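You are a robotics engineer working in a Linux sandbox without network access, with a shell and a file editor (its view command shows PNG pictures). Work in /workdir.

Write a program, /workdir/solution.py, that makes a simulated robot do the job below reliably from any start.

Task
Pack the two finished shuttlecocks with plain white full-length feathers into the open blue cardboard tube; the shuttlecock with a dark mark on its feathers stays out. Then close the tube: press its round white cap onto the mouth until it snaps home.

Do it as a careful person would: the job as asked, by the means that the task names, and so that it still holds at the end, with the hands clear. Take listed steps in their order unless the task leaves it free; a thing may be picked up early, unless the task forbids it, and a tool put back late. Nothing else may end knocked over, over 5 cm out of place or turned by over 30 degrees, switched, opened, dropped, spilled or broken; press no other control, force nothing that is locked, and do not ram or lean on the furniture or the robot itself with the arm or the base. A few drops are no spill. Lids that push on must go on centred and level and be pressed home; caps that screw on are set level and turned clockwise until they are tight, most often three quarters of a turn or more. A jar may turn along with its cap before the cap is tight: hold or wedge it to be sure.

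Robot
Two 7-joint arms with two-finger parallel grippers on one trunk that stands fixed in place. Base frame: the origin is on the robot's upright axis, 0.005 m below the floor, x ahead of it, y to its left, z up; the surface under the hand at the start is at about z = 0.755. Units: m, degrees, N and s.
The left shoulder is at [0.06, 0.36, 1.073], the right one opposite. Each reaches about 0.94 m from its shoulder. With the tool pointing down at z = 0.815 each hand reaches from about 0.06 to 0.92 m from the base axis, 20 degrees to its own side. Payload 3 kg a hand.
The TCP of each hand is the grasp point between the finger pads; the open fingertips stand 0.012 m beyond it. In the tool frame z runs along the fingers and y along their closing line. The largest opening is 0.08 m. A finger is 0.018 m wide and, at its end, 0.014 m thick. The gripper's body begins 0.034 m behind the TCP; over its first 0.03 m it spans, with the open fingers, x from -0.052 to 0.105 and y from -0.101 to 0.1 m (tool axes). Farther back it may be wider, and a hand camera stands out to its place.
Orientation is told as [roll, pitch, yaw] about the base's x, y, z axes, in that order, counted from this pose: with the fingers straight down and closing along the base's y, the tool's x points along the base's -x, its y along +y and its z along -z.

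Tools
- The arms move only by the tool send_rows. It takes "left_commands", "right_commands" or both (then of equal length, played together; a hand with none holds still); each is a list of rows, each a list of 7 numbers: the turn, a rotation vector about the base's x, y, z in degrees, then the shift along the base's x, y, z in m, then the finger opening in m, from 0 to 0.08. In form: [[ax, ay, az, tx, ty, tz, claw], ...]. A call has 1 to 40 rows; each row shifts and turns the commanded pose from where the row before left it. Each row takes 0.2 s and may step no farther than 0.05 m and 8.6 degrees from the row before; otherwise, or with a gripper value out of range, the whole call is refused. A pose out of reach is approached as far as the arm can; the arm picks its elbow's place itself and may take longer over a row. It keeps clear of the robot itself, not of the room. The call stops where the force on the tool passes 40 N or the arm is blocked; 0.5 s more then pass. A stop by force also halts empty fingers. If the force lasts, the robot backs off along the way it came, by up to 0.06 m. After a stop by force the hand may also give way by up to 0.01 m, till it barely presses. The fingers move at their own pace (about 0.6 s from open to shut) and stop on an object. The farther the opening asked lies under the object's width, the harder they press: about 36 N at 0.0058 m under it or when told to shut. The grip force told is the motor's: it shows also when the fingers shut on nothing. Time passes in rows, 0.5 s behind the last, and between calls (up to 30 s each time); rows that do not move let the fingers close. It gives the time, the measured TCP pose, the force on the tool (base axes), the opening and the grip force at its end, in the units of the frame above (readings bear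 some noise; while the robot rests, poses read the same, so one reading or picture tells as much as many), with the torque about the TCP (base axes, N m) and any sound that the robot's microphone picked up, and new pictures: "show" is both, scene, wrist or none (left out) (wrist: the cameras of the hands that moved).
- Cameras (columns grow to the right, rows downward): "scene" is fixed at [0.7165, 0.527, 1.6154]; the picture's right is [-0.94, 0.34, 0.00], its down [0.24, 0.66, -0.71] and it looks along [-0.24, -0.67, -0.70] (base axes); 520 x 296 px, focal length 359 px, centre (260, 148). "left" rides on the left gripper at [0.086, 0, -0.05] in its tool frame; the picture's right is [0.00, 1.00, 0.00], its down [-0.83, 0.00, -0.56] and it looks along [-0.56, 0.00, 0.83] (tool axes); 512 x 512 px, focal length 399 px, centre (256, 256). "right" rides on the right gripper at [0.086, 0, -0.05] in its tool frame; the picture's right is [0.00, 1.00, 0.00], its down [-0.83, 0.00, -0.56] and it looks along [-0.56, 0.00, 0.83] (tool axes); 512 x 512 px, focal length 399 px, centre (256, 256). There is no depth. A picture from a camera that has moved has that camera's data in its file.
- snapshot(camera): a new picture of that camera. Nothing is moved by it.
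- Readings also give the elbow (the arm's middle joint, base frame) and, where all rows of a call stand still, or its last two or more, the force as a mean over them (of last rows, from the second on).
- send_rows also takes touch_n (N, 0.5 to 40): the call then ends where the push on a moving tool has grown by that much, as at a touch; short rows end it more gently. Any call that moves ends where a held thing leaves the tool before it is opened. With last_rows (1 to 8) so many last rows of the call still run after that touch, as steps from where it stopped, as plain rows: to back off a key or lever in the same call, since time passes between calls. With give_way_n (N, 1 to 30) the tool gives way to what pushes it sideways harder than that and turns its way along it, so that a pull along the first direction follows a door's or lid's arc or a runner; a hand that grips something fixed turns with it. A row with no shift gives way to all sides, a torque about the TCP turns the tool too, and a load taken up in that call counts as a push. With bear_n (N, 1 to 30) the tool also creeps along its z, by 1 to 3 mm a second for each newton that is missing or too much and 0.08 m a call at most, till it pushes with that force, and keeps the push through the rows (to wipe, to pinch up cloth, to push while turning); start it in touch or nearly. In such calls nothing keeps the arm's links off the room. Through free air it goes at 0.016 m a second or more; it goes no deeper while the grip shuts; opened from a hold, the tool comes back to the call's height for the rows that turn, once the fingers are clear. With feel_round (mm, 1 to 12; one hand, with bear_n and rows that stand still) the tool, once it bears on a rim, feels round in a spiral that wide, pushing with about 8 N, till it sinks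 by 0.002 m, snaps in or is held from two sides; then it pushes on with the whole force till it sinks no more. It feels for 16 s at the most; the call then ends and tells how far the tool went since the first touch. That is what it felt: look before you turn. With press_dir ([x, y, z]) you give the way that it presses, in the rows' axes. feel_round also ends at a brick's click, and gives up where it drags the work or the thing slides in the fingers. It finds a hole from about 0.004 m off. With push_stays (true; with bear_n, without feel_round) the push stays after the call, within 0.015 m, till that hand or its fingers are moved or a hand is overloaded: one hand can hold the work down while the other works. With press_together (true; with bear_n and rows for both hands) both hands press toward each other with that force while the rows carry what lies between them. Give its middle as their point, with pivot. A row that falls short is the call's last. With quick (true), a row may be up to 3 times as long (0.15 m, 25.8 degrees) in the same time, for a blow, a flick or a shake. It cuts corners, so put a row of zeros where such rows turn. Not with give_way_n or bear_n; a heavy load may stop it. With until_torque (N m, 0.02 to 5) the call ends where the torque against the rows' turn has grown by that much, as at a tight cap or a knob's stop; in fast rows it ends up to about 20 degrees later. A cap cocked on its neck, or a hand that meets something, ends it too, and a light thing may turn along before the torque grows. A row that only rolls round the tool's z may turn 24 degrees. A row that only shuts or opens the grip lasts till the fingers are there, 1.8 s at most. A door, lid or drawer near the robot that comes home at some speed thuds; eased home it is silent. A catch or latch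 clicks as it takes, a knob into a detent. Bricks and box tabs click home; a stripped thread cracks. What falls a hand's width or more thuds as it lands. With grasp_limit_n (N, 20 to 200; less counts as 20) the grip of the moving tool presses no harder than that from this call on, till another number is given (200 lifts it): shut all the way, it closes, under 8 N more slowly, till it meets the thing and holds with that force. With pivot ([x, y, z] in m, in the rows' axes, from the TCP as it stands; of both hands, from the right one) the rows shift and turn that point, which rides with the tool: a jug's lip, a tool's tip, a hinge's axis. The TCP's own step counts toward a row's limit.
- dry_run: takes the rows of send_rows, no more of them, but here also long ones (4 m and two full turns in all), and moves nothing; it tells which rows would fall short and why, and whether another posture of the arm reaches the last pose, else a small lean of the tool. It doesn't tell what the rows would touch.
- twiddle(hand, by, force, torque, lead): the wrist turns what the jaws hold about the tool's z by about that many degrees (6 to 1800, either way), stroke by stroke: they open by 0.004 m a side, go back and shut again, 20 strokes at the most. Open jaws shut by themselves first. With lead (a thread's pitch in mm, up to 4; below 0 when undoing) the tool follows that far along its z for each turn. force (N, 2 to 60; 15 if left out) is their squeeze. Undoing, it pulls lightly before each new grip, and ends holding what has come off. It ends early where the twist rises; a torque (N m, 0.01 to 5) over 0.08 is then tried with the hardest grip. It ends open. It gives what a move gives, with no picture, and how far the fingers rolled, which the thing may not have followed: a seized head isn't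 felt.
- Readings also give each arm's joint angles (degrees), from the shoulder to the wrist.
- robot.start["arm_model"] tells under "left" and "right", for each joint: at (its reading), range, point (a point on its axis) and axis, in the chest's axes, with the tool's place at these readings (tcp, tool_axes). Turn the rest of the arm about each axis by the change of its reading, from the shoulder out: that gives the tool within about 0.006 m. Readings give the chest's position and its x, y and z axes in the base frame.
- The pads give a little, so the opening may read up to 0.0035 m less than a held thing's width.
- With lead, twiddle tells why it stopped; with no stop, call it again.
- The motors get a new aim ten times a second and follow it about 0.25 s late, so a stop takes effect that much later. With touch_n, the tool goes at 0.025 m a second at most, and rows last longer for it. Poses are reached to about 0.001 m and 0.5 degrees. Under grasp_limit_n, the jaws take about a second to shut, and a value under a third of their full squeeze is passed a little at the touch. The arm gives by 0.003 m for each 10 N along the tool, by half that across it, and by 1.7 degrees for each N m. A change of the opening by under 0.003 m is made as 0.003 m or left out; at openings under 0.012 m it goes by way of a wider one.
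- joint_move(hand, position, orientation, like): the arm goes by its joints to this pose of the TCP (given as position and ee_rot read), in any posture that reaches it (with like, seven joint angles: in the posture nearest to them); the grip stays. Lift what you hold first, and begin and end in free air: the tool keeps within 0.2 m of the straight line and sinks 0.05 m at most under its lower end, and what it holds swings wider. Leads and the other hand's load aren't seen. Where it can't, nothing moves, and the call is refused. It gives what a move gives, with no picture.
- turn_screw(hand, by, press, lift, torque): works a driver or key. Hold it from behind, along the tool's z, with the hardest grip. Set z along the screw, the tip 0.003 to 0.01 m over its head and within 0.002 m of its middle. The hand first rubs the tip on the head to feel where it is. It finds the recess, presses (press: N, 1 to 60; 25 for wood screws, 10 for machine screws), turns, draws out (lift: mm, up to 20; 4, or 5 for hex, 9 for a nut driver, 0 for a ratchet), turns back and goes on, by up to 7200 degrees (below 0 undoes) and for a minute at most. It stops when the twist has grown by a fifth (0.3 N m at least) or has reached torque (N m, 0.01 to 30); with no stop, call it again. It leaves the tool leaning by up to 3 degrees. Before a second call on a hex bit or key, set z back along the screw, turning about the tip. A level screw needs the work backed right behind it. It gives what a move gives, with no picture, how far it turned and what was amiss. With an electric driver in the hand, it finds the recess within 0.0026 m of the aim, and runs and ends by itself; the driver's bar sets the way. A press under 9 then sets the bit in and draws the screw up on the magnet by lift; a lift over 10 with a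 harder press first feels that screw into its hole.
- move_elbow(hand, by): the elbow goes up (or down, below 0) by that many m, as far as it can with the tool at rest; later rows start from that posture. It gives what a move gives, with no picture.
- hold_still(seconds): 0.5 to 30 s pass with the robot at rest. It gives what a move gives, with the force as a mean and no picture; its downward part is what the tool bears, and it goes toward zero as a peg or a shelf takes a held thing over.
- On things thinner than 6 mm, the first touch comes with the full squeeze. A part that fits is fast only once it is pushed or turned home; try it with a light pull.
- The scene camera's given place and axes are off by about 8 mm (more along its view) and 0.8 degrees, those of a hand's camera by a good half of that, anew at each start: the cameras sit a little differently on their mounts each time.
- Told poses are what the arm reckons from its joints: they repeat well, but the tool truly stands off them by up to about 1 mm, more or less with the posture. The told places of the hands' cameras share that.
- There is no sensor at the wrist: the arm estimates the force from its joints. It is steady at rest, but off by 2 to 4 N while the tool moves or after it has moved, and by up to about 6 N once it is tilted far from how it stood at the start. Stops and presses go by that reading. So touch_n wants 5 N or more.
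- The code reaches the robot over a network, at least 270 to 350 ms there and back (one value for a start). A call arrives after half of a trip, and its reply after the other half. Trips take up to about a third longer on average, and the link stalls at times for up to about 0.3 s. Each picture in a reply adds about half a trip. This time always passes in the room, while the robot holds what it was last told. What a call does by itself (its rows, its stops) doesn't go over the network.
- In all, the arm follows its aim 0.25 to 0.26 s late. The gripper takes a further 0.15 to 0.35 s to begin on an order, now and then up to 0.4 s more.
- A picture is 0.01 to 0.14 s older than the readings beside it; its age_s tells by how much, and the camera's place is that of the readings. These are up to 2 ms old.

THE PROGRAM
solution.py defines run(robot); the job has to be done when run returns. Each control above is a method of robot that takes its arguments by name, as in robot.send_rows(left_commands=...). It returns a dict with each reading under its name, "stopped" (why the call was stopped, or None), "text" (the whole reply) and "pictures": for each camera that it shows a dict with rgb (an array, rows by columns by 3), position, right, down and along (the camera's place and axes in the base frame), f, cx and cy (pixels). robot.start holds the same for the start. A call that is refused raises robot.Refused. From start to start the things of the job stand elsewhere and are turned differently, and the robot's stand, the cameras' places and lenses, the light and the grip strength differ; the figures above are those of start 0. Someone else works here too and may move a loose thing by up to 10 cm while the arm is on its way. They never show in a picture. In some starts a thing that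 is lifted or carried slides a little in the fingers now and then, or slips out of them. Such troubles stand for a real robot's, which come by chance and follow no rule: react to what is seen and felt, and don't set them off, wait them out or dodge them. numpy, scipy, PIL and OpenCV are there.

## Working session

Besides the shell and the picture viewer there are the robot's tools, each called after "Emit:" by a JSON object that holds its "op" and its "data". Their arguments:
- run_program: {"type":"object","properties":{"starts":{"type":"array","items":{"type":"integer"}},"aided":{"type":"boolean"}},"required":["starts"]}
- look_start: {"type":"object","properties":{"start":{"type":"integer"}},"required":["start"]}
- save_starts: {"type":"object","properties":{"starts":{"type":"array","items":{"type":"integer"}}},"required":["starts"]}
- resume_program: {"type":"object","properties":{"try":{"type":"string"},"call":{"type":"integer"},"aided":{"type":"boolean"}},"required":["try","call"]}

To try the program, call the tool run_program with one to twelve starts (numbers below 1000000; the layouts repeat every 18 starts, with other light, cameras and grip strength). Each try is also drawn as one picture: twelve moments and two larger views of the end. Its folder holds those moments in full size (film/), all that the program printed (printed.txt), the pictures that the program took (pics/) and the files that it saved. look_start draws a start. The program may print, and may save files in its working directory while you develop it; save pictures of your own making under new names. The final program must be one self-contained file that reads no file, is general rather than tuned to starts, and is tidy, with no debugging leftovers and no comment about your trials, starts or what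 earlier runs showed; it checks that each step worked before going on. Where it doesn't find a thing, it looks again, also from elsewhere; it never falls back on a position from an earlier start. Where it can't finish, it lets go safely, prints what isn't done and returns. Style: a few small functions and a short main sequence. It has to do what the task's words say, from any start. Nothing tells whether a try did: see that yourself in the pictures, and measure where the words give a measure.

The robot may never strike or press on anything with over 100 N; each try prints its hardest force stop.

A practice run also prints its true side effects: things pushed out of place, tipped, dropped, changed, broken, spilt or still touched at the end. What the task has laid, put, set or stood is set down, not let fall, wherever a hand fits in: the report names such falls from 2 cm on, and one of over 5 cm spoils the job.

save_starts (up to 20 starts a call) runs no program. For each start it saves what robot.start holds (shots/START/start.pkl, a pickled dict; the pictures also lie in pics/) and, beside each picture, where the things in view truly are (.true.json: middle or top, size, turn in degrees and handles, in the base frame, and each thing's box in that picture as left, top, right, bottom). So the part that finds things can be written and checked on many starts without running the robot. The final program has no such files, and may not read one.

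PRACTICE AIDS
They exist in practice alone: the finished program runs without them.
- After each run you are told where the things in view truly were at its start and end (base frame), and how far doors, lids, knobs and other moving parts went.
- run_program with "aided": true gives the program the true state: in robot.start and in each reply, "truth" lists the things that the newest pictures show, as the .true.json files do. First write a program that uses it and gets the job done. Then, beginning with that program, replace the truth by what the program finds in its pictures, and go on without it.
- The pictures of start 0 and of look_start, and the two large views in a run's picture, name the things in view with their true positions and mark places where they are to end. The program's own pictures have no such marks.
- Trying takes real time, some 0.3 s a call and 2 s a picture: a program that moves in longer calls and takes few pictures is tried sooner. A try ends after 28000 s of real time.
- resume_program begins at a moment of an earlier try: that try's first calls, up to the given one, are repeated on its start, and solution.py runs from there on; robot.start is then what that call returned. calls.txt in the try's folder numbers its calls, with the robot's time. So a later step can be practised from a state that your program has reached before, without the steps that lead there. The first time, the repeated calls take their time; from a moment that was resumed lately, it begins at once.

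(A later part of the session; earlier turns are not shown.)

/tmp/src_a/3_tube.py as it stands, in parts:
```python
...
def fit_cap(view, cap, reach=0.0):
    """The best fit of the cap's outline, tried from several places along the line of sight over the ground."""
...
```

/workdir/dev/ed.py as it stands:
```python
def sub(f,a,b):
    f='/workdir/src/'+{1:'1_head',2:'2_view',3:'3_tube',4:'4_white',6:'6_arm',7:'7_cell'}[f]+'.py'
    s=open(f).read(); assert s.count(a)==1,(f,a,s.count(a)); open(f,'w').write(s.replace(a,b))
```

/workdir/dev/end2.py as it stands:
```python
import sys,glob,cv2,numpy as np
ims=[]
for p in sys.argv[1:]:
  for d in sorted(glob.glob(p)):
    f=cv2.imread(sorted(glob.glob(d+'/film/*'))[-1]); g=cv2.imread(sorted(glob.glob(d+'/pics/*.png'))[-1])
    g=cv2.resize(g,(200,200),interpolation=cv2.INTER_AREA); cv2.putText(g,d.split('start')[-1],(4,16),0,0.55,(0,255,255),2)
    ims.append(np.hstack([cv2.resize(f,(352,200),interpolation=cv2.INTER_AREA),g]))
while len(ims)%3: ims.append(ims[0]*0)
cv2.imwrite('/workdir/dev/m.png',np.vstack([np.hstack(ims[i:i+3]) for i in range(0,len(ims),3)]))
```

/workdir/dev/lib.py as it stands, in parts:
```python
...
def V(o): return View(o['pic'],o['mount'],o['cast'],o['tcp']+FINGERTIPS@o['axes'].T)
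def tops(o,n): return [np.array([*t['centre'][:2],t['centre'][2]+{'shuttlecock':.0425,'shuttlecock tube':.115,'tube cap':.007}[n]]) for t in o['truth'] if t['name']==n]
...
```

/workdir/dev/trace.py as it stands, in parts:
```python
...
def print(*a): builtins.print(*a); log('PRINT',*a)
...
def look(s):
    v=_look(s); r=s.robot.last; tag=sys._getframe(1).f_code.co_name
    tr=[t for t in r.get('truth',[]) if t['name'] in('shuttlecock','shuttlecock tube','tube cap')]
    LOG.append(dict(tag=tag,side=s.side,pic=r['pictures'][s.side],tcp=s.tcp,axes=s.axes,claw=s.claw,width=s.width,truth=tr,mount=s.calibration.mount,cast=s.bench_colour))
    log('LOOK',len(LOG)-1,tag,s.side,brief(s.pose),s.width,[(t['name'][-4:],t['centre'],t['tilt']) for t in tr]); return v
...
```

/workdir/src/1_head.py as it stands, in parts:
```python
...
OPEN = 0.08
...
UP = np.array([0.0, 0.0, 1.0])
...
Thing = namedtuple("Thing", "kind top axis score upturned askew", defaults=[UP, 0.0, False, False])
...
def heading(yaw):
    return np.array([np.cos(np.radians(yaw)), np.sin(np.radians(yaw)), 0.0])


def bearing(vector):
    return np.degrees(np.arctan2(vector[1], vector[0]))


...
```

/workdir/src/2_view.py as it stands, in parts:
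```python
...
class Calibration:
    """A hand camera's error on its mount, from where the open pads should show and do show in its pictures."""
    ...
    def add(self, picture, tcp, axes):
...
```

Emit:
{"op": "run_program", "data": {"starts": [4014,4015,4016,4017,4018,4019,4020,4021,4022,4023,4024,4025]}}

```text
start 4014: the program ran to its end; ended at 243 s after 110 calls; force stops 0; side effects: none; picture: runs/072_start4014/film.png
truly, at the start (base frame, m): shuttlecock middle [0.488, 0.162, 0.789], turned -38.0 degrees; shuttlecock tube middle [0.775, -0.131, 0.862], turned 76.0 degrees; shuttlecock middle [0.567, -0.033, 0.789], turned -56.0 degrees
truly, at the end (base frame, m): shuttlecock tube middle [0.776, -0.131, 0.862], turned 76.0 degrees
Setback: the cap did not come between the fingers
Done: the plain shuttlecocks are in the tube and the cap has snapped home.

start 4015: the program ran to its end; ended at 182 s after 87 calls; force stops 0; side effects: none; picture: runs/072_start4015/film.png
truly, at the start (base frame, m): shuttlecock middle [0.463, 0.105, 0.784], turned 24.0 degrees; shuttlecock tube middle [0.857, -0.013, 0.856], turned -84.0 degrees; shuttlecock middle [0.772, -0.146, 0.784], turned 131.0 degrees
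truly, at the end (base frame, m): shuttlecock tube middle [0.857, -0.013, 0.856], turned -84.0 degrees
Done: the plain shuttlecocks are in the tube and the cap has snapped home.

start 4016: the program ran to its end; ended at 176 s after 88 calls; force stops 0; side effects: none; picture: runs/072_start4016/film.png
truly, at the start (base frame, m): shuttlecock middle [0.43, 0.256, 0.793], turned 131.0 degrees; shuttlecock tube middle [0.578, 0.183, 0.866], turned -19.0 degrees; shuttlecock middle [0.448, 0.06, 0.793], turned 173.0 degrees
truly, at the end (base frame, m): shuttlecock tube middle [0.579, 0.183, 0.866], turned -19.0 degrees; tube cap middle [0.579, 0.183, 0.977], turned -73.0 degrees
Done: the plain shuttlecocks are in the tube and the cap has snapped home.

start 4017: the program ran to its end; ended at 183 s after 89 calls; force stops 0; side effects: none; picture: runs/072_start4017/film.png
truly, at the start (base frame, m): shuttlecock middle [0.483, 0.223, 0.797], turned -126.0 degrees; shuttlecock tube middle [0.656, -0.078, 0.869], turned -131.0 degrees; shuttlecock middle [0.496, 0.063, 0.797], turned -26.0 degrees
truly, at the end (base frame, m): shuttlecock tube middle [0.657, -0.078, 0.869], turned -131.0 degrees
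Done: the plain shuttlecocks are in the tube and the cap has snapped home.

start 4018: the program ran to its end; ended at 165 s after 83 calls; force stops 0; side effects: none; picture: runs/072_start4018/film.png
truly, at the start (base frame, m): shuttlecock middle [0.598, 0.12, 0.794], turned 12.0 degrees; shuttlecock tube middle [0.644, -0.099, 0.867], turned 175.0 degrees; shuttlecock middle [0.517, 0.024, 0.794], turned -101.0 degrees; spoilt feather middle [0.675, 0.258, 0.758], turned -94.0 degrees; waste tray middle [0.707, 0.242, 0.769], turned -94.0 degrees; spoilt feather middle [0.699, 0.253, 0.758], turned -91.0 degrees; feather middle [0.547, -0.367, 0.759], turned 118.0 degrees; feather middle [0.542, -0.258, 0.754], turned -58.0 degrees; feather middle [0.545, -0.376, 0.761], turned 117.0 degrees; feather middle [0.521, -0.357, 0.754], turned 174.0 degrees; feather middle [0.522, -0.399, 0.763], turned 150.0 degrees; spoilt feather middle [0.716, 0.248, 0.758], turned -94.0 degrees; feather middle [0.518, -0.373, 0.754], turned 164.0 degrees; feather middle [0.534, -0.417, 0.769], turned 154.0 degrees; feather middle [0.551, -0.374, 0.756], turned 172.0 degrees; feather middle [0.549, -0.407, 0.766], turned -158.0 degrees
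truly, at the end (base frame, m): shuttlecock tube middle [0.644, -0.099, 0.867], turned 175.0 degrees; feather middle [0.533, -0.435, 0.77], turned 171.0 degrees
Done: the plain shuttlecocks are in the tube and the cap has snapped home.

start 4019: the program ran to its end; ended at 177 s after 85 calls; force stops 0; side effects: none; picture: runs/072_start4019/film.png
truly, at the start (base frame, m): shuttlecock middle [0.53, 0.206, 0.8], turned -69.0 degrees; shuttlecock tube middle [0.754, -0.218, 0.872], turned 20.0 degrees; shuttlecock middle [0.455, -0.095, 0.8], turned -147.0 degrees
truly, at the end (base frame, m): shuttlecock tube middle [0.755, -0.218, 0.872], turned 20.0 degrees; feather middle [0.521, -0.53, 0.775], turned 169.0 degrees; feather middle [0.523, -0.513, 0.775], turned 151.0 degrees; feather middle [0.494, -0.516, 0.768], turned -129.0 degrees; feather middle [0.512, -0.493, 0.769], turned 147.0 degrees; feather middle [0.545, -0.532, 0.776], turned 178.0 degrees; feather middle [0.539, -0.503, 0.772], turned -160.0 degrees; feather middle [0.524, -0.54, 0.77], turned 120.0 degrees; feather middle [0.499, -0.495, 0.759], turned 180.0 degrees; feather middle [0.501, -0.515, 0.76], turned -174.0 degrees; feather middle [0.531, -0.491, 0.768], turned 172.0 degrees; feather middle [0.547, -0.529, 0.772], turned 145.0 degrees; feather middle [0.558, -0.524, 0.773], turned 166.0 degrees; feather middle [0.505, -0.527, 0.761], turned -176.0 degrees; feather middle [0.509, -0.467, 0.76], turned 161.0 degrees; feather middle [0.544, -0.515, 0.767], turned -164.0 degrees
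Done: the plain shuttlecocks are in the tube and the cap has snapped home.

start 4020: the program ran to its end; ended at 187 s after 89 calls; force stops 0; side effects: none; picture: runs/072_start4020/film.png
truly, at the start (base frame, m): shuttlecock middle [0.699, 0.107, 0.79], turned -1.0 degrees; shuttlecock tube middle [0.796, -0.057, 0.862], turned -74.0 degrees; shuttlecock middle [0.512, -0.083, 0.79], turned 140.0 degrees
truly, at the end (base frame, m): shuttlecock tube middle [0.797, -0.057, 0.862], turned -74.0 degrees
Done: the plain shuttlecocks are in the tube and the cap has snapped home.

start 4021: the program ran to its end; ended at 170 s after 86 calls; force stops 0; side effects: none; picture: runs/072_start4021/film.png
truly, at the start (base frame, m): shuttlecock middle [0.436, 0.275, 0.79], turned 155.0 degrees; shuttlecock tube middle [0.622, 0.153, 0.863], turned -113.0 degrees; shuttlecock middle [0.434, 0.036, 0.79], turned 52.0 degrees
truly, at the end (base frame, m): shuttlecock tube middle [0.622, 0.153, 0.863], turned -113.0 degrees
Done: the plain shuttlecocks are in the tube and the cap has snapped home.

start 4022: the program ran to its end; ended at 203 s after 97 calls; force stops 0; side effects: none; picture: runs/072_start4022/film.png
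truly, at the start (base frame, m): shuttlecock middle [0.537, 0.093, 0.785], turned -155.0 degrees; shuttlecock tube middle [0.774, 0.032, 0.858], turned -48.0 degrees; shuttlecock middle [0.63, 0.125, 0.785], turned 177.0 degrees
truly, at the end (base frame, m): shuttlecock tube middle [0.775, 0.032, 0.858], turned -48.0 degrees
Done: the plain shuttlecocks are in the tube and the cap has snapped home.

start 4023: the program ran to its end; ended at 176 s after 88 calls; force stops 0; side effects: none; picture: runs/072_start4023/film.png
truly, at the start (base frame, m): shuttlecock middle [0.412, 0.118, 0.784], turned 152.0 degrees; shuttlecock tube middle [0.821, 0.02, 0.857], turned -93.0 degrees; shuttlecock middle [0.514, 0.205, 0.784], turned -21.0 degrees
truly, at the end (base frame, m): shuttlecock tube middle [0.821, 0.02, 0.857], turned -93.0 degrees
Done: the plain shuttlecocks are in the tube and the cap has snapped home.

start 4024: the program ran to its end; ended at 187 s after 89 calls; force stops 0; side effects: none; picture: runs/072_start4024/film.png
truly, at the start (base frame, m): shuttlecock middle [0.701, 0.312, 0.791], turned 29.0 degrees; shuttlecock tube middle [0.658, 0.115, 0.864], turned 115.0 degrees; shuttlecock middle [0.693, 0.218, 0.791], turned 95.0 degrees
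truly, at the end (base frame, m): shuttlecock tube middle [0.659, 0.115, 0.864], turned 115.0 degrees; feather middle [0.501, -0.413, 0.767], turned 172.0 degrees; feather middle [0.497, -0.447, 0.76], turned -143.0 degrees
Done: the plain shuttlecocks are in the tube and the cap has snapped home.

start 4025: the program ran to its end; ended at 179 s after 87 calls; force stops 0; side effects: none; picture: runs/072_start4025/film.png
truly, at the start (base frame, m): shuttlecock middle [0.575, 0.201, 0.794], turned -56.0 degrees; shuttlecock tube middle [0.792, 0.06, 0.867], turned -125.0 degrees; shuttlecock middle [0.446, 0.012, 0.794], turned 171.0 degrees
truly, at the end (base frame, m): shuttlecock tube middle [0.793, 0.06, 0.867], turned -125.0 degrees; feather middle [0.531, -0.429, 0.77], turned 171.0 degrees
Done: the plain shuttlecocks are in the tube and the cap has snapped home.
```

```bash
cd /workdir; python3 dev/end2.py 'runs/072_*'; cp dev/m.png dev/m2.png; cat > dev/all.py <<'E'
import sys,glob,cv2,numpy as np
fs=sorted(glob.glob(sys.argv[1]+'/pics/*.png'))[3:][int(sys.argv[2]):int(sys.argv[3])]
S=int(sys.argv[4]); n=1600//S
ims=[]
for f in fs:
    g=cv2.resize(cv2.imread(f),(S,S),interpolation=cv2.INTER_AREA); cv2.putText(g,f.split('/')[-1][:-4],(4,14),0,0.45,(0,255,255),1); ims.append(g)
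while len(ims)%n: ims.append(ims[0]*0)
cv2.imwrite('/workdir/dev/m.png',np.vstack([np.hstack(ims[i:i+n]) for i in range(0,len(ims),n)]))
E
python3 dev/all.py runs/072_start4014 18 30 380
```

```text
(no output)
```

View /workdir/dev/m2.png

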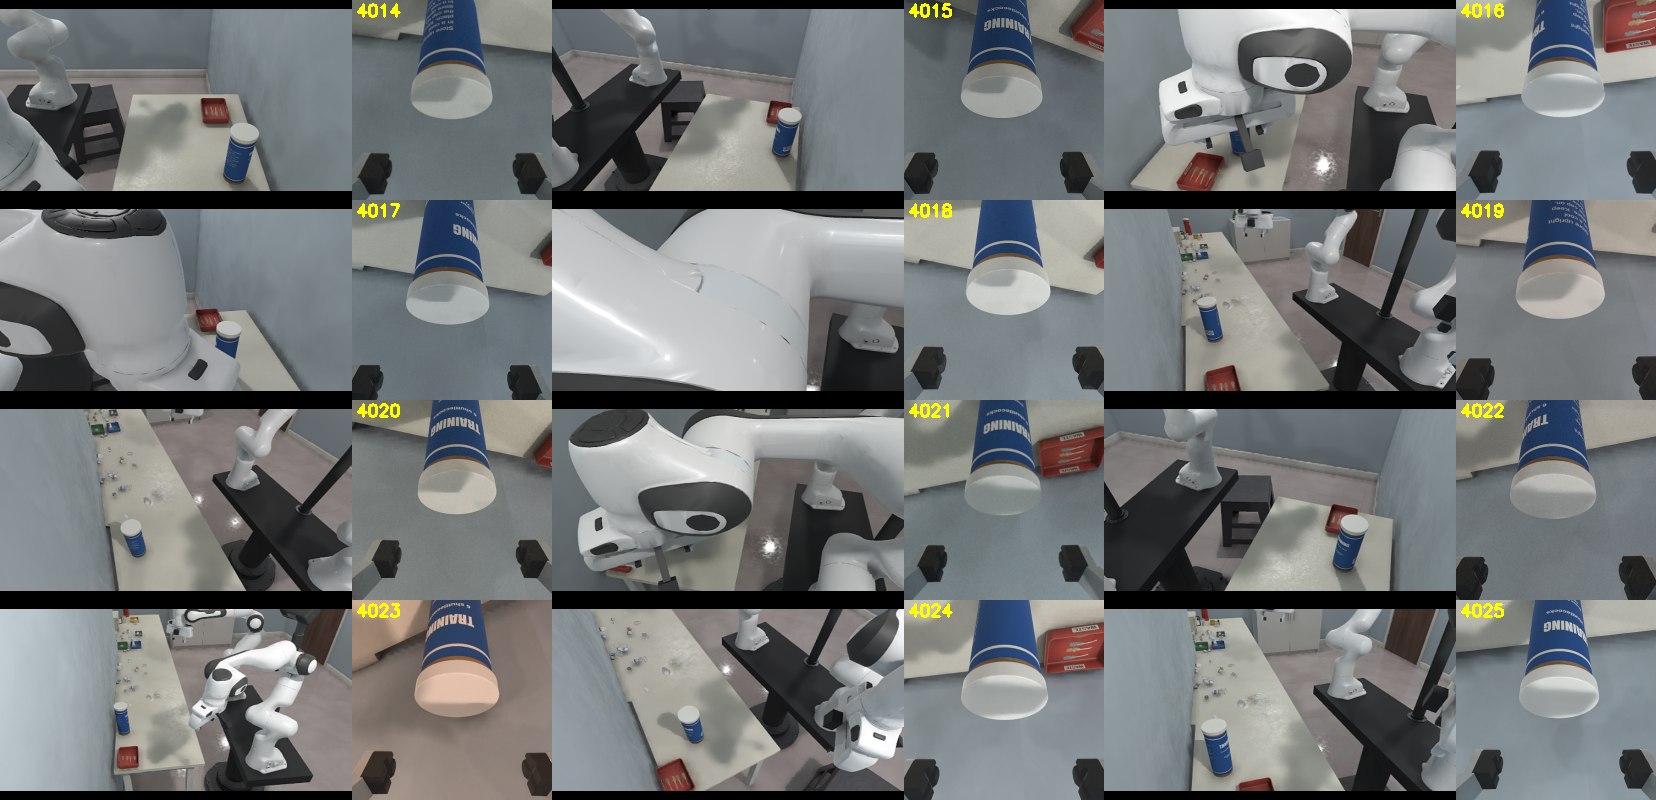

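View /workdir/dev/m.png

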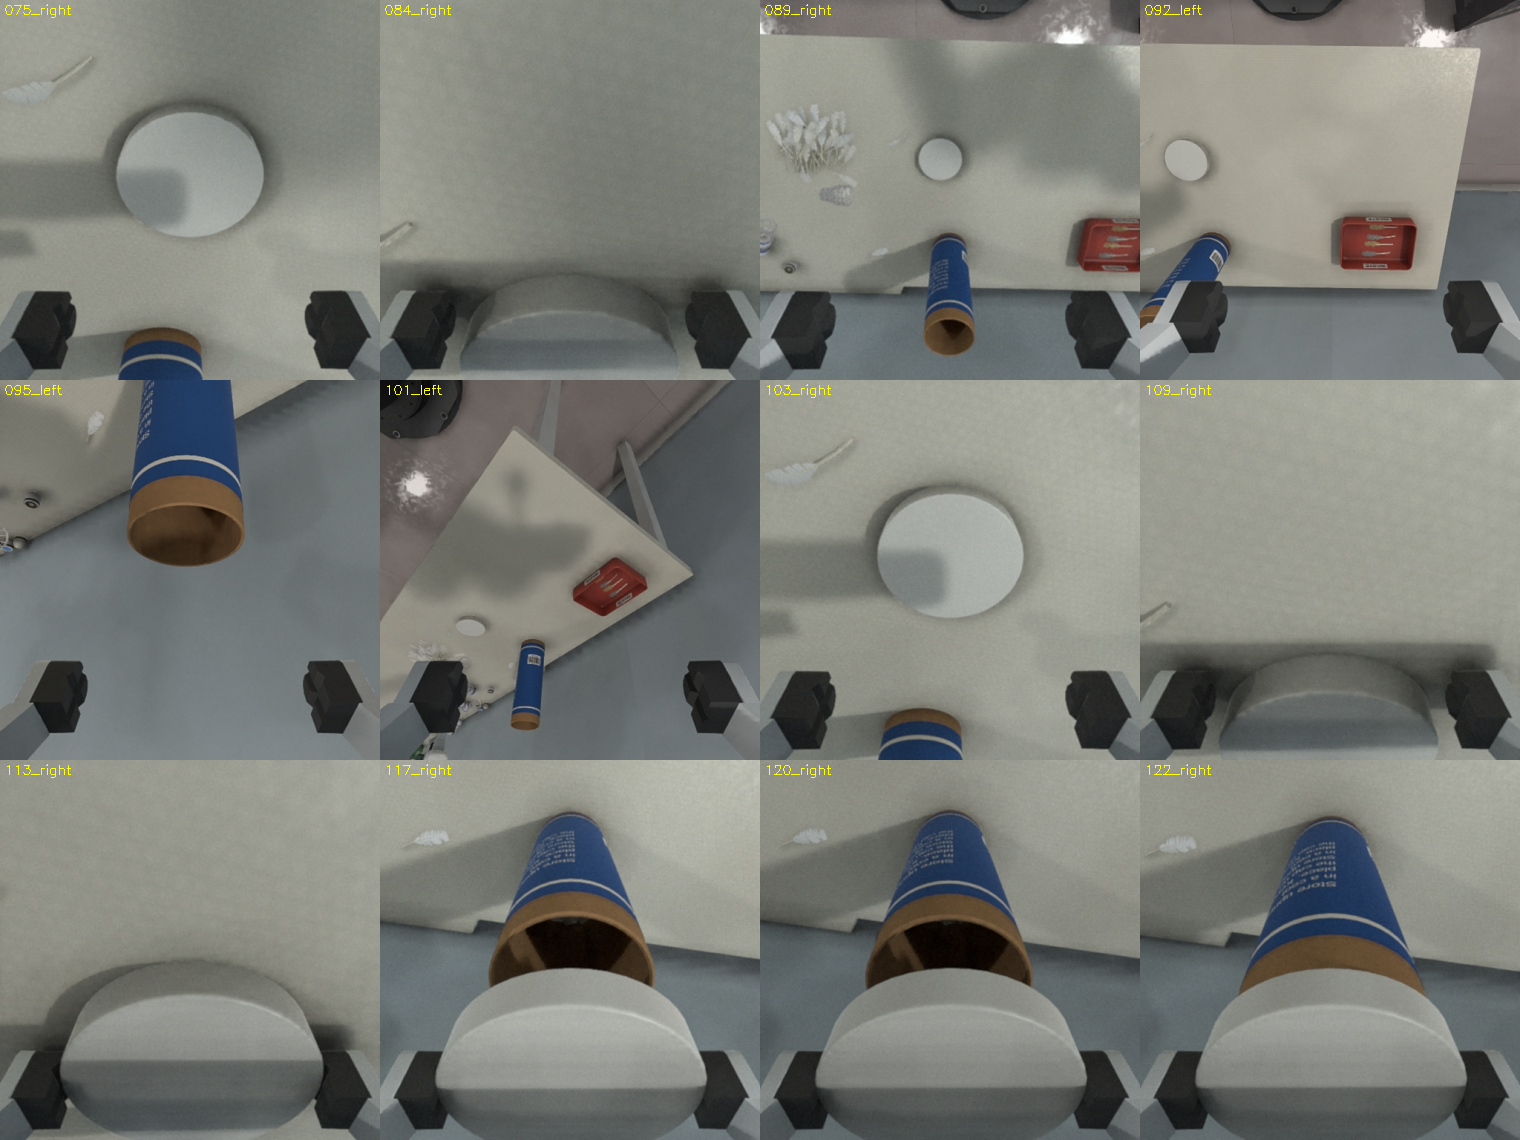

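```bash
cd /workdir/dev; cat > tcs.py <<'E'
from lib import *
R=[]
for d in sorted(glob.glob('/workdir/runs/*/views.pkl')):
    run=d.split('/')[-2]
    if run[:3] not in('042','047','058','059','060','061','062','063','064','068','071'): continue
    L=pickle.load(open(d,'rb'))
    C={'left':Calibration(),'right':Calibration()}
    wid={s:max([o['width'] for o in L if o['side']==s]) for s in C}
    n=0
    for k,o in enumerate(L):
        c=C[o['side']]
        if o['claw']==OPEN and o['width']>wid[o['side']]-.00005: c.add(o['pic'],o['tcp'],o['axes'])
        n=n+1 if o['tag']=='take_cap' else 0
        tr=[t for t in o['truth'] if t['name']=='tube cap']
        if n and tr and tr[0]['tilt']<2 and tr[0]['centre'][2]<.8:
            t=tops(o,'tube cap')[0]; h=heading(bearing(-o['axes'][:,0])); B=np.array([h,np.cross(UP,h),UP])
            f=fit_cap(V(dict(o,mount=c.mount)),Thing('cap',t+.001),0.012)
            R.append((run,k,n,np.degrees(np.arcsin(o['axes'][2,0])),f.score,*(B@(f.top-t)*1e3)))
for first in(1,0):
    X=sorted([r for r in R if (r[2]==1)==first],key=lambda r:r[4]); print(first,len(X),np.percentile([r[4] for r in X],[5,25,50]))
    for r in X[:6]+[r for r in X[6:] if max(map(abs,r[5:]))>2.5]: print('  ',r[:3],np.array(r[3:]))
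E
python3 tcs.py
```

```text
1 131 [0.33 0.43 0.5 ]
   ('059_start319', 78, 1) [-0.1   0.   -5.43 11.41 -0.5 ]
   ('061_start320', 19, 1) [ 0.1   0.29  0.75  1.03 -1.49]
   ('060_start320', 49, 1) [-0.1   0.31  3.61  1.29 10.24]
   ('063_start320', 19, 1) [ 0.1   0.31  0.87  1.32 -4.19]
   ('060_start320', 19, 1) [ 0.1   0.32  0.34  0.56 -1.03]
   ('062_start320', 19, 1) [ 0.1   0.32  0.48  0.65 -1.21]
   ('059_start320', 19, 1) [-0.    0.34  1.61  1.17 -3.81]
   ('063_start342', 19, 1) [-0.    0.35  0.24 -0.46 13.92]
   ('062_start325', 21, 1) [-24.8    0.95   2.87  -1.69   0.95]
0 139 [0.53 0.69 0.82]
   ('062_start320', 20, 2) [ 0.1   0.34  0.28  0.56 -0.63]
   ('071_start271', 20, 2) [-25.     0.43  -0.19   0.02   1.27]
   ('060_start320', 50, 2) [ 0.1   0.44 -0.53  0.98 -0.61]
   ('063_start343', 20, 2) [-25.3    0.45  -0.69   0.17   1.24]
   ('059_start320', 20, 2) [ 0.1   0.46 -0.13  1.12 -0.44]
   ('058_start311', 25, 2) [-0.1   0.51 -0.35  0.21 -0.6 ]
```

```bash
cd /workdir; cp solution.py dev/final_b.py; cd dev; python3 - <<'E'
from ed import sub
sub(7,'''    for _ in range(5):
        seen = fit_cap(arm.look(), cap._replace(top=seen.top), 0.012)
        way = seen.top + over_top - arm.tcp
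        if seen.score < 0.22 or abs(way[2]) > 0.007:
            break
''','''    for slides in range(5):
        fit = fit_cap(arm.look(), cap._replace(top=seen.top), 0.012)
        if fit.score > 0.22 and abs((fit.top + over_top - arm.tcp)[2]) < 0.007:
            seen = fit
        elif slides or cap.askew:  # before the first slide, half of the cap may be out of view
            break
        way = seen.top + over_top - arm.tcp
''')
E
cd ..; cat src/*.py dev/trace.py > solution.py; cat >> solution.py <<'E'
_fc=fit_cap
def fit_cap(*a,**k):
    r=_fc(*a,**k); f=sys._getframe(1)
    return r._replace(score=0.0) if f.f_code.co_name=='take_cap' and f.f_locals['slides']==0 else r
E
python3 -c "import solution"; rm -f log.txt
```

```text
(no output)
```

Emit:
{"op": "run_program", "data": {"starts": [4014,320,342,4015,4021,4023], "aided": true}}

```text
start 4014: the program ran to its end; ended at 188 s after 87 calls; force stops 0; side effects: none; picture: runs/073_start4014/film.png
truly, at the start (base frame, m): shuttlecock middle [0.488, 0.162, 0.789], turned -38.0 degrees; shuttlecock tube middle [0.775, -0.131, 0.862], turned 76.0 degrees; shuttlecock middle [0.567, -0.033, 0.789], turned -56.0 degrees
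truly, at the end (base frame, m): shuttlecock tube middle [0.776, -0.131, 0.862], turned 76.0 degrees
Done: the plain shuttlecocks are in the tube and the cap has snapped home.

start 320: the program ran to its end; ended at 169 s after 86 calls; force stops 0; side effects: none; picture: runs/073_start320/film.png
truly, at the start (base frame, m): shuttlecock middle [0.676, 0.133, 0.8], turned 141.0 degrees; shuttlecock tube middle [0.685, -0.02, 0.873], turned -164.0 degrees; shuttlecock middle [0.5, 0.101, 0.8], turned -84.0 degrees
truly, at the end (base frame, m): shuttlecock tube middle [0.685, -0.02, 0.873], turned -164.0 degrees
Done: the plain shuttlecocks are in the tube and the cap has snapped home.

start 342: the program ran to its end; ended at 187 s after 89 calls; force stops 0; side effects: none; picture: runs/073_start342/film.png
truly, at the start (base frame, m): shuttlecock middle [0.488, 0.161, 0.8], turned -38.0 degrees; shuttlecock tube middle [0.775, -0.131, 0.872], turned 76.0 degrees; shuttlecock middle [0.567, -0.033, 0.8], turned -56.0 degrees
truly, at the end (base frame, m): shuttlecock tube middle [0.776, -0.131, 0.872], turned 76.0 degrees
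Done: the plain shuttlecocks are in the tube and the cap has snapped home.

start 4015: the program ran to its end; ended at 792 s after 336 calls; force stops 0; side effects: none; picture: runs/073_start4015/film.png
truly, at the start (base frame, m): shuttlecock middle [0.463, 0.105, 0.784], turned 24.0 degrees; shuttlecock tube middle [0.857, -0.013, 0.856], turned -84.0 degrees; shuttlecock middle [0.772, -0.146, 0.784], turned 131.0 degrees
truly, at the end (base frame, m): shuttlecock tube middle [0.857, -0.013, 0.856], turned -84.0 degrees
Setback: the fingers did not close on the middle of the thing
Setback: a plain shuttlecock is nowhere to be seen
Setback: a plain shuttlecock is nowhere to be seen
Setback: a plain shuttlecock is nowhere to be seen
Setback: a plain shuttlecock is nowhere to be seen
Setback: a plain shuttlecock is nowhere to be seen
Setback: a plain shuttlecock is nowhere to be seen
Setback: a plain shuttlecock is nowhere to be seen
Setback: a plain shuttlecock is nowhere to be seen
Setback: a plain shuttlecock is nowhere to be seen
Not done: 1 of 2 shuttlecocks are packed and the tube is not closed.

start 4021: the program ran to its end; ended at 169 s after 86 calls; force stops 0; side effects: none; picture: runs/073_start4021/film.png
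truly, at the start (base frame, m): shuttlecock middle [0.436, 0.275, 0.79], turned 155.0 degrees; shuttlecock tube middle [0.622, 0.153, 0.863], turned -113.0 degrees; shuttlecock middle [0.434, 0.036, 0.79], turned 52.0 degrees
truly, at the end (base frame, m): shuttlecock tube middle [0.622, 0.153, 0.863], turned -113.0 degrees
Done: the plain shuttlecocks are in the tube and the cap has snapped home.

start 4023: the program ran to its end; ended at 180 s after 88 calls; force stops 0; side effects: none; picture: runs/073_start4023/film.png
truly, at the start (base frame, m): shuttlecock middle [0.412, 0.118, 0.784], turned 152.0 degrees; shuttlecock tube middle [0.821, 0.02, 0.857], turned -93.0 degrees; shuttlecock middle [0.514, 0.205, 0.784], turned -21.0 degrees
truly, at the end (base frame, m): shuttlecock tube middle [0.821, 0.02, 0.857], turned -92.0 degrees
Done: the plain shuttlecocks are in the tube and the cap has snapped home.
```

```bash
cd /workdir; grep -n "LOOK\|PRINT\|plan\|approach\|send_rows\|find_things" runs/073_start4015/log.txt | cut -c1-260 | head -60; python3 dev/all.py runs/073_start4015 0 20 320
```

```text
1:LOOK 0 survey left P([499.9, 130.2, 1220.7],12,0) 0.08 [('cock', [0.463, 0.105, 0.784], 0), ('tube', [0.857, -0.013, 0.856], 0), ('cock', [0.772, -0.146, 0.784], 0)]
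2:LOOK 1 survey right P([499.9, -129.7, 1220.2],12,-0) 0.08 [('cock', [0.463, 0.105, 0.784], 0), ('tube', [0.857, -0.013, 0.856], 0), ('cock', [0.772, -0.146, 0.784], 0)]
3:LOOK 2 inspect_tube right P([794.1, -35.0, 1080.4],-30,24) 0.08 [('cock', [0.463, 0.105, 0.784], 0), ('tube', [0.857, -0.013, 0.856], 0), ('cock', [0.772, -0.146, 0.784], 0), (' cap', [0.66, -0.149, 0.748], 0)]
7:   find_things -> [<standing [458.8, 105.4, 825.5] ax[0.0, 0.0] 0.93>, <cap [654.7, -148.8, 754.5] ax[0.0, 0.0] 0.92>, <standing [765.4, -146.0, 825.5] ax[0.0, 0.0] 0.74>]
8:   find_things -> [<cap [655.7, -146.4, 754.5] ax[0.0, 0.0] 0.92>, <standing [461.7, 107.6, 825.5] ax[0.0, 0.0] 0.92>, <standing [767.9, -145.5, 825.5] ax[0.0, 0.0] 0.80>]
11:   plan -> [right, P([458.8, 105.4, 813.5],-35,39), P([855.1, -12.2, 985.5],-35,24)]
12:LOOK 3 look_past_tube left P([419.7, 490.0, 1198.4],-10,-50) 0.08 [('cock', [0.463, 0.105, 0.784], 0), ('tube', [0.857, -0.013, 0.856], 0), ('cock', [0.772, -0.146, 0.784], 0), (' cap', [0.66, -0.149, 0.748], 0)]
14:LOOK 4 look_past_tube right P([432.1, 84.0, 862.8],-35,40) 0.08 [('cock', [0.463, 0.105, 0.784], 0), ('tube', [0.857, -0.013, 0.856], 0), ('cock', [0.772, -0.146, 0.784], 0), (' cap', [0.66, -0.149, 0.748], 0)]
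16:   find_things -> [<standing [464.0, 107.0, 825.5] ax[0.0, 0.0] 1.03>]
17:   approach -> [right, <standing [464.0, 107.0, 825.5] ax[0.0, 0.0] 1.03>, P([464.0, 107.0, 813.5],-35,39), P([855.1, -12.2, 985.5],-35,24)]
18:28.9 send_rows ['stopped in row 1 (right hand): the held thing left the tool; the commanded pose is now the measured one']
19:31.4 send_rows ['heard: thud']
20:PRINT Setback: the fingers did not close on the middle of the thing
21:LOOK 5 survey right P([499.4, -130.0, 1220.5],12,0) 0.08 [('cock', [0.153, -0.152, 0.066], 76), ('tube', [0.857, -0.013, 0.856], 0), ('cock', [0.772, -0.146, 0.784], 0)]
22:LOOK 6 survey left P([499.5, 129.5, 1221.1],12,0) 0.08 [('cock', [0.153, -0.152, 0.066], 76), ('tube', [0.857, -0.013, 0.856], 0), ('cock', [0.772, -0.146, 0.784], 0)]
23:LOOK 7 inspect_tube left P([805.8, 13.9, 1065.4],-30,-25) 0.08 [('cock', [0.153, -0.152, 0.066], 76), ('tube', [0.857, -0.013, 0.856], 0), ('cock', [0.772, -0.146, 0.784], 0), (' cap', [0.66, -0.149, 0.748], 0)]
27:   find_things -> [<cap [657.4, -146.3, 754.1] ax[0.0, 0.0] 0.93>, <standing [769.6, -144.1, 825.1] ax[0.0, 0.0] 0.79>]
28:   find_things -> [<cap [654.7, -148.7, 754.1] ax[0.0, 0.0] 0.93>, <standing [765.6, -146.1, 825.1] ax[0.0, 0.0] 0.74>]
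29:LOOK 8 survey left P([599.7, 328.8, 1160.6],5,-25) 0.08 [('cock', [0.153, -0.152, 0.066], 76), ('tube', [0.857, -0.013, 0.856], 0), ('cock', [0.772, -0.146, 0.784], 0)]
30:LOOK 9 survey right P([600.5, -328.9, 1160.5],5,24) 0.08 [('cock', [0.153, -0.152, 0.066], 76), ('tube', [0.857, -0.013, 0.856], 0), ('cock', [0.772, -0.146, 0.784], 0)]
32:   find_things -> []
33:   find_things -> [<cap [657.4, -147.9, 754.1] ax[0.0, 0.0] 0.95>, <standing [770.6, -144.6, 825.1] ax[0.0, 0.0] 0.85>]
34:LOOK 10 survey right P([469.2, -29.7, 1129.2],25,0) 0.08 [('cock', [0.153, -0.152, 0.066], 76), ('tube', [0.857, -0.013, 0.856], 0), ('cock', [0.772, -0.146, 0.784], 0), (' cap', [0.66, -0.149, 0.748], 0)]
35:LOOK 11 survey left P([470.2, 30.8, 1130.1],26,0) 0.08 [('cock', [0.153, -0.152, 0.066], 76), ('tube', [0.857, -0.013, 0.856], 0), ('cock', [0.772, -0.146, 0.784], 0)]
37:   find_things -> [<cap [657.2, -146.9, 754.1] ax[0.0, 0.0] 0.94>]
38:   find_things -> []
39:LOOK 12 survey left P([740.4, 300.2, 1120.4],-0,-80) 0.08 [('cock', [0.153, -0.152, 0.066], 76), ('tube', [0.857, -0.013, 0.856], 0), ('cock', [0.772, -0.146, 0.784], 0)]
40:LOOK 13 survey right P([740.0, -299.3, 1121.0],0,80) 0.08 [('cock', [0.153, -0.152, 0.066], 76), ('tube', [0.857, -0.013, 0.856], 0), ('cock', [0.772, -0.146, 0.784], 0), (' cap', [0.66, -0.149, 0.748], 0)]
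42:   find_things -> [<cap [657.4, -137.1, 754.1] ax[0.0, 0.0] 0.85>, <standing [769.3, -134.5, 825.1] ax[0.0, 0.0] 0.78>]
43:   find_things -> [<cap [657.9, -149.4, 754.1] ax[0.0, 0.0] 0.94>, <standing [771.5, -145.8, 825.1] ax[0.0, 0.0] 0.89>]
44:LOOK 14 survey right P([679.4, -49.8, 1119.9],-0,20) 0.08 [('cock', [0.153, -0.152, 0.066], 76), ('tube', [0.857, -0.013, 0.856], 0), ('cock', [0.772, -0.146, 0.784], 0), (' cap', [0.66, -0.149, 0.748], 0)]
45:97.7 move_elbow ['right hand out of reach, approached as far as the arm can: row 1']
46:LOOK 15 survey left P([681.2, 50.2, 1119.9],0,-20) 0.08 [('cock', [0.153, -0.152, 0.066], 76), ('tube', [0.857, -0.013, 0.856], 0), ('cock', [0.772, -0.146, 0.784], 0), (' cap', [0.66, -0.149, 0.748], 0)]
48:   find_things -> [<standing [770.1, -146.0, 825.1] ax[0.0, 0.0] 0.99>, <cap [659.0, -147.7, 754.1] ax[0.0, 0.0] 0.60>]
49:   find_things -> [<cap [656.3, -148.4, 754.1] ax[0.0, 0.0] 0.96>, <standing [768.5, -145.6, 825.1] ax[0.0, 0.0] 0.87>]
52:   plan -> [right, P([770.1, -146.0, 813.1],-35,17), P([855.2, -13.1, 985.1],-35,24)]
53:LOOK 16 look_past_tube left P([418.8, 489.0, 1201.1],-10,-50) 0.08 [('cock', [0.153, -0.152, 0.066], 76), ('tube', [0.857, -0.013, 0.856], 0), ('cock', [0.772, -0.146, 0.784], 0), (' cap', [0.66, -0.149, 0.748], 0)]
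55:LOOK 17 look_past_tube right P([737.1, -155.9, 861.4],-35,17) 0.08 [('cock', [0.153, -0.152, 0.066], 76), ('tube', [0.857, -0.013, 0.856], 0), ('cock', [0.772, -0.146, 0.784], 0), (' cap', [0.66, -0.149, 0.748], 0)]
57:   find_things -> [<standing [773.8, -145.3, 825.1] ax[0.0, 0.0] 0.81>]
58:   approach -> [right, <standing [773.8, -145.3, 825.1] ax[0.0, 0.0] 0.81>, P([773.8, -145.3, 813.1],-35,17), P([855.2, -13.1, 985.1],-35,24)]
59:LOOK 18 carry_to_tube right P([854.6, -12.9, 1070.6],-35,23) 0.0626 [('cock', [0.153, -0.152, 0.066], 76), ('tube', [0.857, -0.013, 0.856], 0), ('cock', [0.854, -0.014, 1.042], 0), (' cap', [0.66, -0.149, 0.748], 0)]
62:LOOK 19 look_at_mouth right P([813.4, -30.6, 1035.9],-35,23) 0.0796 [('cock', [0.153, -0.152, 0.066], 76), ('tube', [0.857, -0.013, 0.856], 0), ('cock', [0.857, -0.012, 0.788], 1), (' cap', [0.66, -0.149, 0.748], 0)]
65:LOOK 20 survey right P([500.2, -129.5, 1221.2],12,-0) 0.0796 [('cock', [0.153, -0.152, 0.066], 76), ('tube', [0.857, -0.013, 0.856], 0), ('cock', [0.857, -0.012, 0.788], 1)]
66:140.0 move_elbow ['right hand out of reach, approached as far as the arm can: row 1']
67:LOOK 21 survey left P([501.1, 129.8, 1220.1],12,0) 0.08 [('cock', [0.153, -0.152, 0.066], 76), ('tube', [0.857, -0.013, 0.856], 0), ('cock', [0.857, -0.012, 0.788], 1)]
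68:LOOK 22 inspect_tube left P([804.3, 13.3, 1065.8],-30,-25) 0.08 [('cock', [0.153, -0.152, 0.066], 76), ('tube', [0.857, -0.013, 0.856], 0), ('cock', [0.857, -0.012, 0.788], 1), (' cap', [0.66, -0.149, 0.748], 0)]
72:   find_things -> [<cap [657.2, -146.4, 754.0] ax[0.0, 0.0] 0.93>]
73:   find_things -> [<cap [654.7, -148.9, 754.0] ax[0.0, 0.0] 0.93>]
74:LOOK 23 survey left P([600.5, 329.6, 1159.3],5,-25) 0.08 [('cock', [0.153, -0.152, 0.066], 76), ('tube', [0.857, -0.013, 0.856], 0), ('cock', [0.857, -0.012, 0.788], 1)]
75:LOOK 24 survey right P([600.2, -328.9, 1159.5],5,25) 0.0796 [('cock', [0.153, -0.152, 0.066], 76), ('tube', [0.857, -0.013, 0.856], 0), ('cock', [0.857, -0.012, 0.788], 1)]
77:   find_things -> []
78:   find_things -> [<cap [657.6, -148.0, 754.0] ax[0.0, 0.0] 0.94>]
79:LOOK 25 survey right P([468.8, -30.4, 1130.3],25,0) 0.0796 [('cock', [0.153, -0.152, 0.066], 76), ('tube', [0.857, -0.013, 0.856], 0), ('cock', [0.857, -0.012, 0.788], 1), (' cap', [0.66, -0.149, 0.748], 0)]
80:LOOK 26 survey left P([470.1, 30.0, 1130.0],25,0) 0.08 [('cock', [0.153, -0.152, 0.066], 76), ('tube', [0.857, -0.013, 0.856], 0), ('cock', [0.857, -0.012, 0.788], 1)]
82:   find_things -> [<cap [657.5, -148.1, 754.0] ax[0.0, 0.0] 0.93>]
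83:   find_things -> []
84:LOOK 27 survey left P([739.8, 299.2, 1120.7],0,-80) 0.08 [('cock', [0.153, -0.152, 0.066], 76), ('tube', [0.857, -0.013, 0.856], 0), ('cock', [0.857, -0.012, 0.788], 1)]
85:184.7 move_elbow ['left hand out of reach, approached as far as the arm can: row 1']
86:LOOK 28 survey right P([739.2, -302.4, 1119.9],0,80) 0.0796 [('cock', [0.153, -0.152, 0.066], 76), ('tube', [0.857, -0.013, 0.856], 0), ('cock', [0.857, -0.012, 0.788], 1), (' cap', [0.66, -0.149, 0.748], 0)]
88:   find_things -> [<cap [657.5, -139.2, 754.0] ax[0.0, 0.0] 0.80>]
```

View /workdir/dev/m.png

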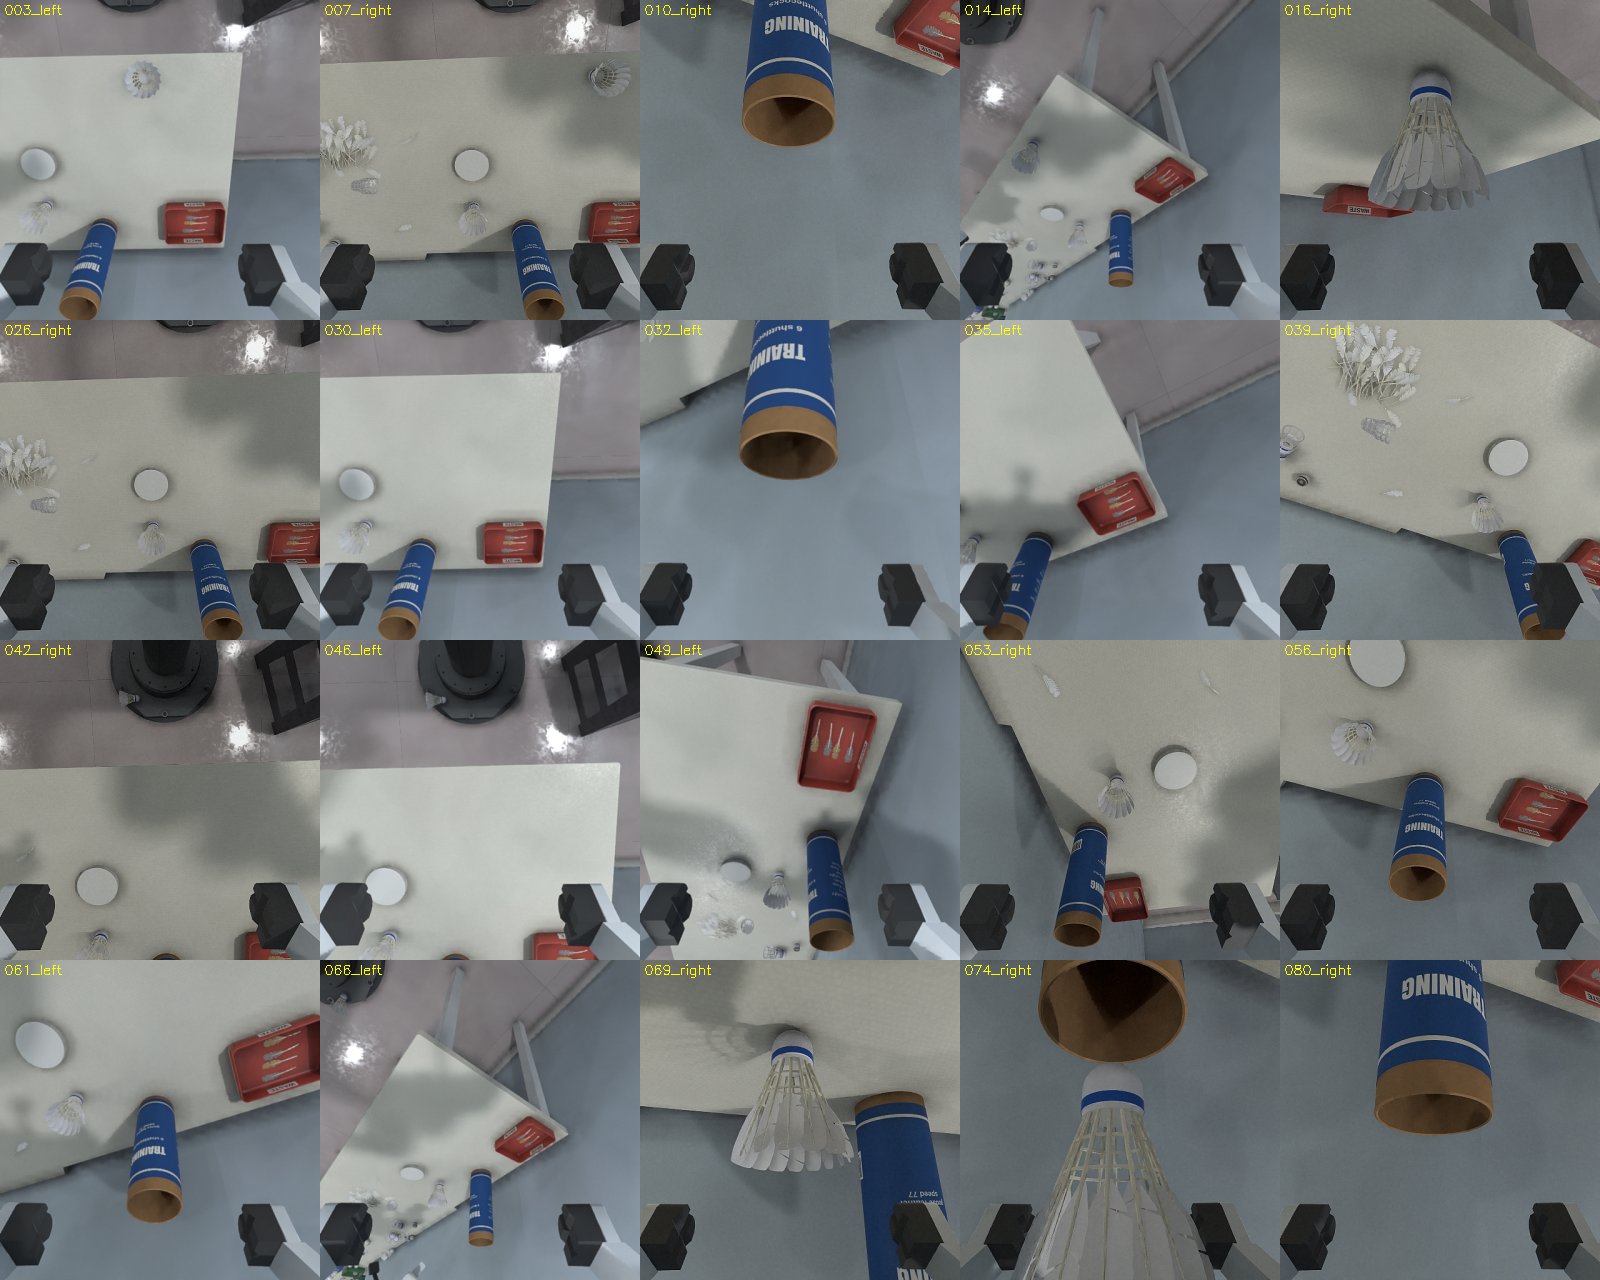

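```bash
cd /workdir; sed -n 12,18p runs/073_start4015/calls.txt; cat dev/gripstat.py; cat dev/gs.py; ls -d runs/05[0-4]*; cat > solution.py <<'E'
def run(robot):
    print([l[:200] for l in robot.start["text"].splitlines() if l.startswith(("right_p","right_w","right_g","right_ee","stop","heard"))])
    r=robot.snapshot(camera="right")
    print([t for t in r["truth"] if t["name"]=="shuttlecock"])
E
```

```text
12 23.9 s send_rows
13 24.3 s snapshot
14 27.1 s send_rows
15 28.9 s send_rows
16 31.4 s send_rows
17 32.9 s send_rows
18 34.9 s send_rows


def run(robot):
    import json
    f=open('grips.txt','w'); cell=Cell(robot); survey(cell)
    rng=np.random.default_rng(int(abs(cell.tube.top[0])*1e6))
    def truth(arm,near):
        r=robot.snapshot(camera=arm.side)
        ts=[t for t in r['truth'] if t['name']=='shuttlecock']
        return min(ts,key=lambda t:apart(np.array(t['centre']),near)) if ts else dict(centre=[0,0,0],tilt=99)
    n=0
    for sh in cell.seen('standing'):
        try: arm,sh,grasp,_=approach(cell,min(cell.seen('standing'),key=lambda s:apart(s.top,sh.top)))
        except Exception as e: print(repr(e)); continue
        t=truth(arm,sh.top)
        while n<N and t['tilt']<4 and apart(np.array(t['centre']),sh.top)<0.03:
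            v=VARIANTS[n%len(VARIANTS)]; n+=1
            top=np.array(t['centre'])+0.0425*UP
            off=np.append(rng.normal(0,SIGMA,2),0)
            g=Pose(top-v[1]*UP+off,grasp.pitch,grasp.yaw+rng.uniform(-11,11))
            for _ in range(5):
                h=g._replace(pitch=-rng.uniform(0,45)*(rng.random()<0.6))
                if cell.strain(arm,h,h.point[2]+0.05,sh)<np.inf and cell.strain(arm,backed(h,0.03),h.point[2]+0.05,sh)<np.inf and arm.can_follow(backed(h,0.03),h): g=h; break
            arm.move(backed(arm.pose,0.03),backed(g,0.03)); arm.move(g,step=0.015)
            if v[2]=='direct': arm.set_claw(0.045)
            if v[2]=='shut': arm.set_claw(0.0)
            if v[2]=='near': arm.set_claw(0.06)
            if v[2]=='staged': arm.set_claw(0.072); arm.set_claw(0.06)
            if v[2]=='ramp':
                arm.send([[0]*6+[c] for c in (0.076,0.076,0.072,0.072,0.069,0.069,0.066,0.066,0.063,0.063)],grasp_limit_n=20); arm.set_claw(0.045)
            w=arm.width; arm.shift(0.03*UP); a=truth(arm,top); a['w2']=arm.width; arm.move(g,step=0.015); arm.set_claw(OPEN); b=truth(arm,top)
            f.write(json.dumps(dict(v=v[0],off=(np.array([off@heading(g.yaw),off@heading(g.yaw+90)])*1e3).round(1).tolist(),pitch=float(g.pitch),yaw=float(g.yaw),w=w,t=t,a=a,b=b))+'\n'); f.flush()
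            t=b
        arm.move(backed(arm.pose,0.06))
    print(n); a=cell.arms[0]; cell.withdraw(a)
    for a in cell.arms: a.move(a.pose._replace(pitch=-70,yaw=0)); a.look()
import sys,glob,json,numpy as np,collections
R=collections.defaultdict(list)
for p in sys.argv[1:]:
  for d in sorted(glob.glob(p)):
    for l in open(d+'/grips.txt'):
        o=json.loads(l); o['d']=d[-4:]; R[o['v']].append(o)
for v,L in sorted(R.items()):
    t=np.array([o['a']['tilt'] for o in L]); w=np.array([o['w'] for o in L])
    print(v,len(L),'tilt hist',np.bincount(np.minimum(t,8).astype(int)),'w',np.percentile(w,[0,10,50,90,100]),'fell',sum(o['b']['tilt']>10 for o in L))
    for o in L:
        if o['a']['tilt']>=5 or o['b']['tilt']>10: print('   ',o['d'],o['off'],round(o['pitch']),o['w'],o['a']['tilt'],o['b']['tilt'],(1e3*np.subtract(o['a']['centre'],o['t']['centre'])).round())
runs/050_start2000
runs/051_start2000
runs/052_start2000
runs/052_start2001
runs/052_start2005
runs/052_start2011
runs/053_start2000
runs/053_start2001
runs/053_start2002
runs/053_start2003
runs/053_start2004
runs/053_start2005
runs/053_start2006
runs/053_start2011
runs/054_start2000
runs/054_start2001
runs/054_start2003
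runs/054_start2005
runs/054_start2007
runs/054_start2008
runs/054_start2009
runs/054_start2010
```

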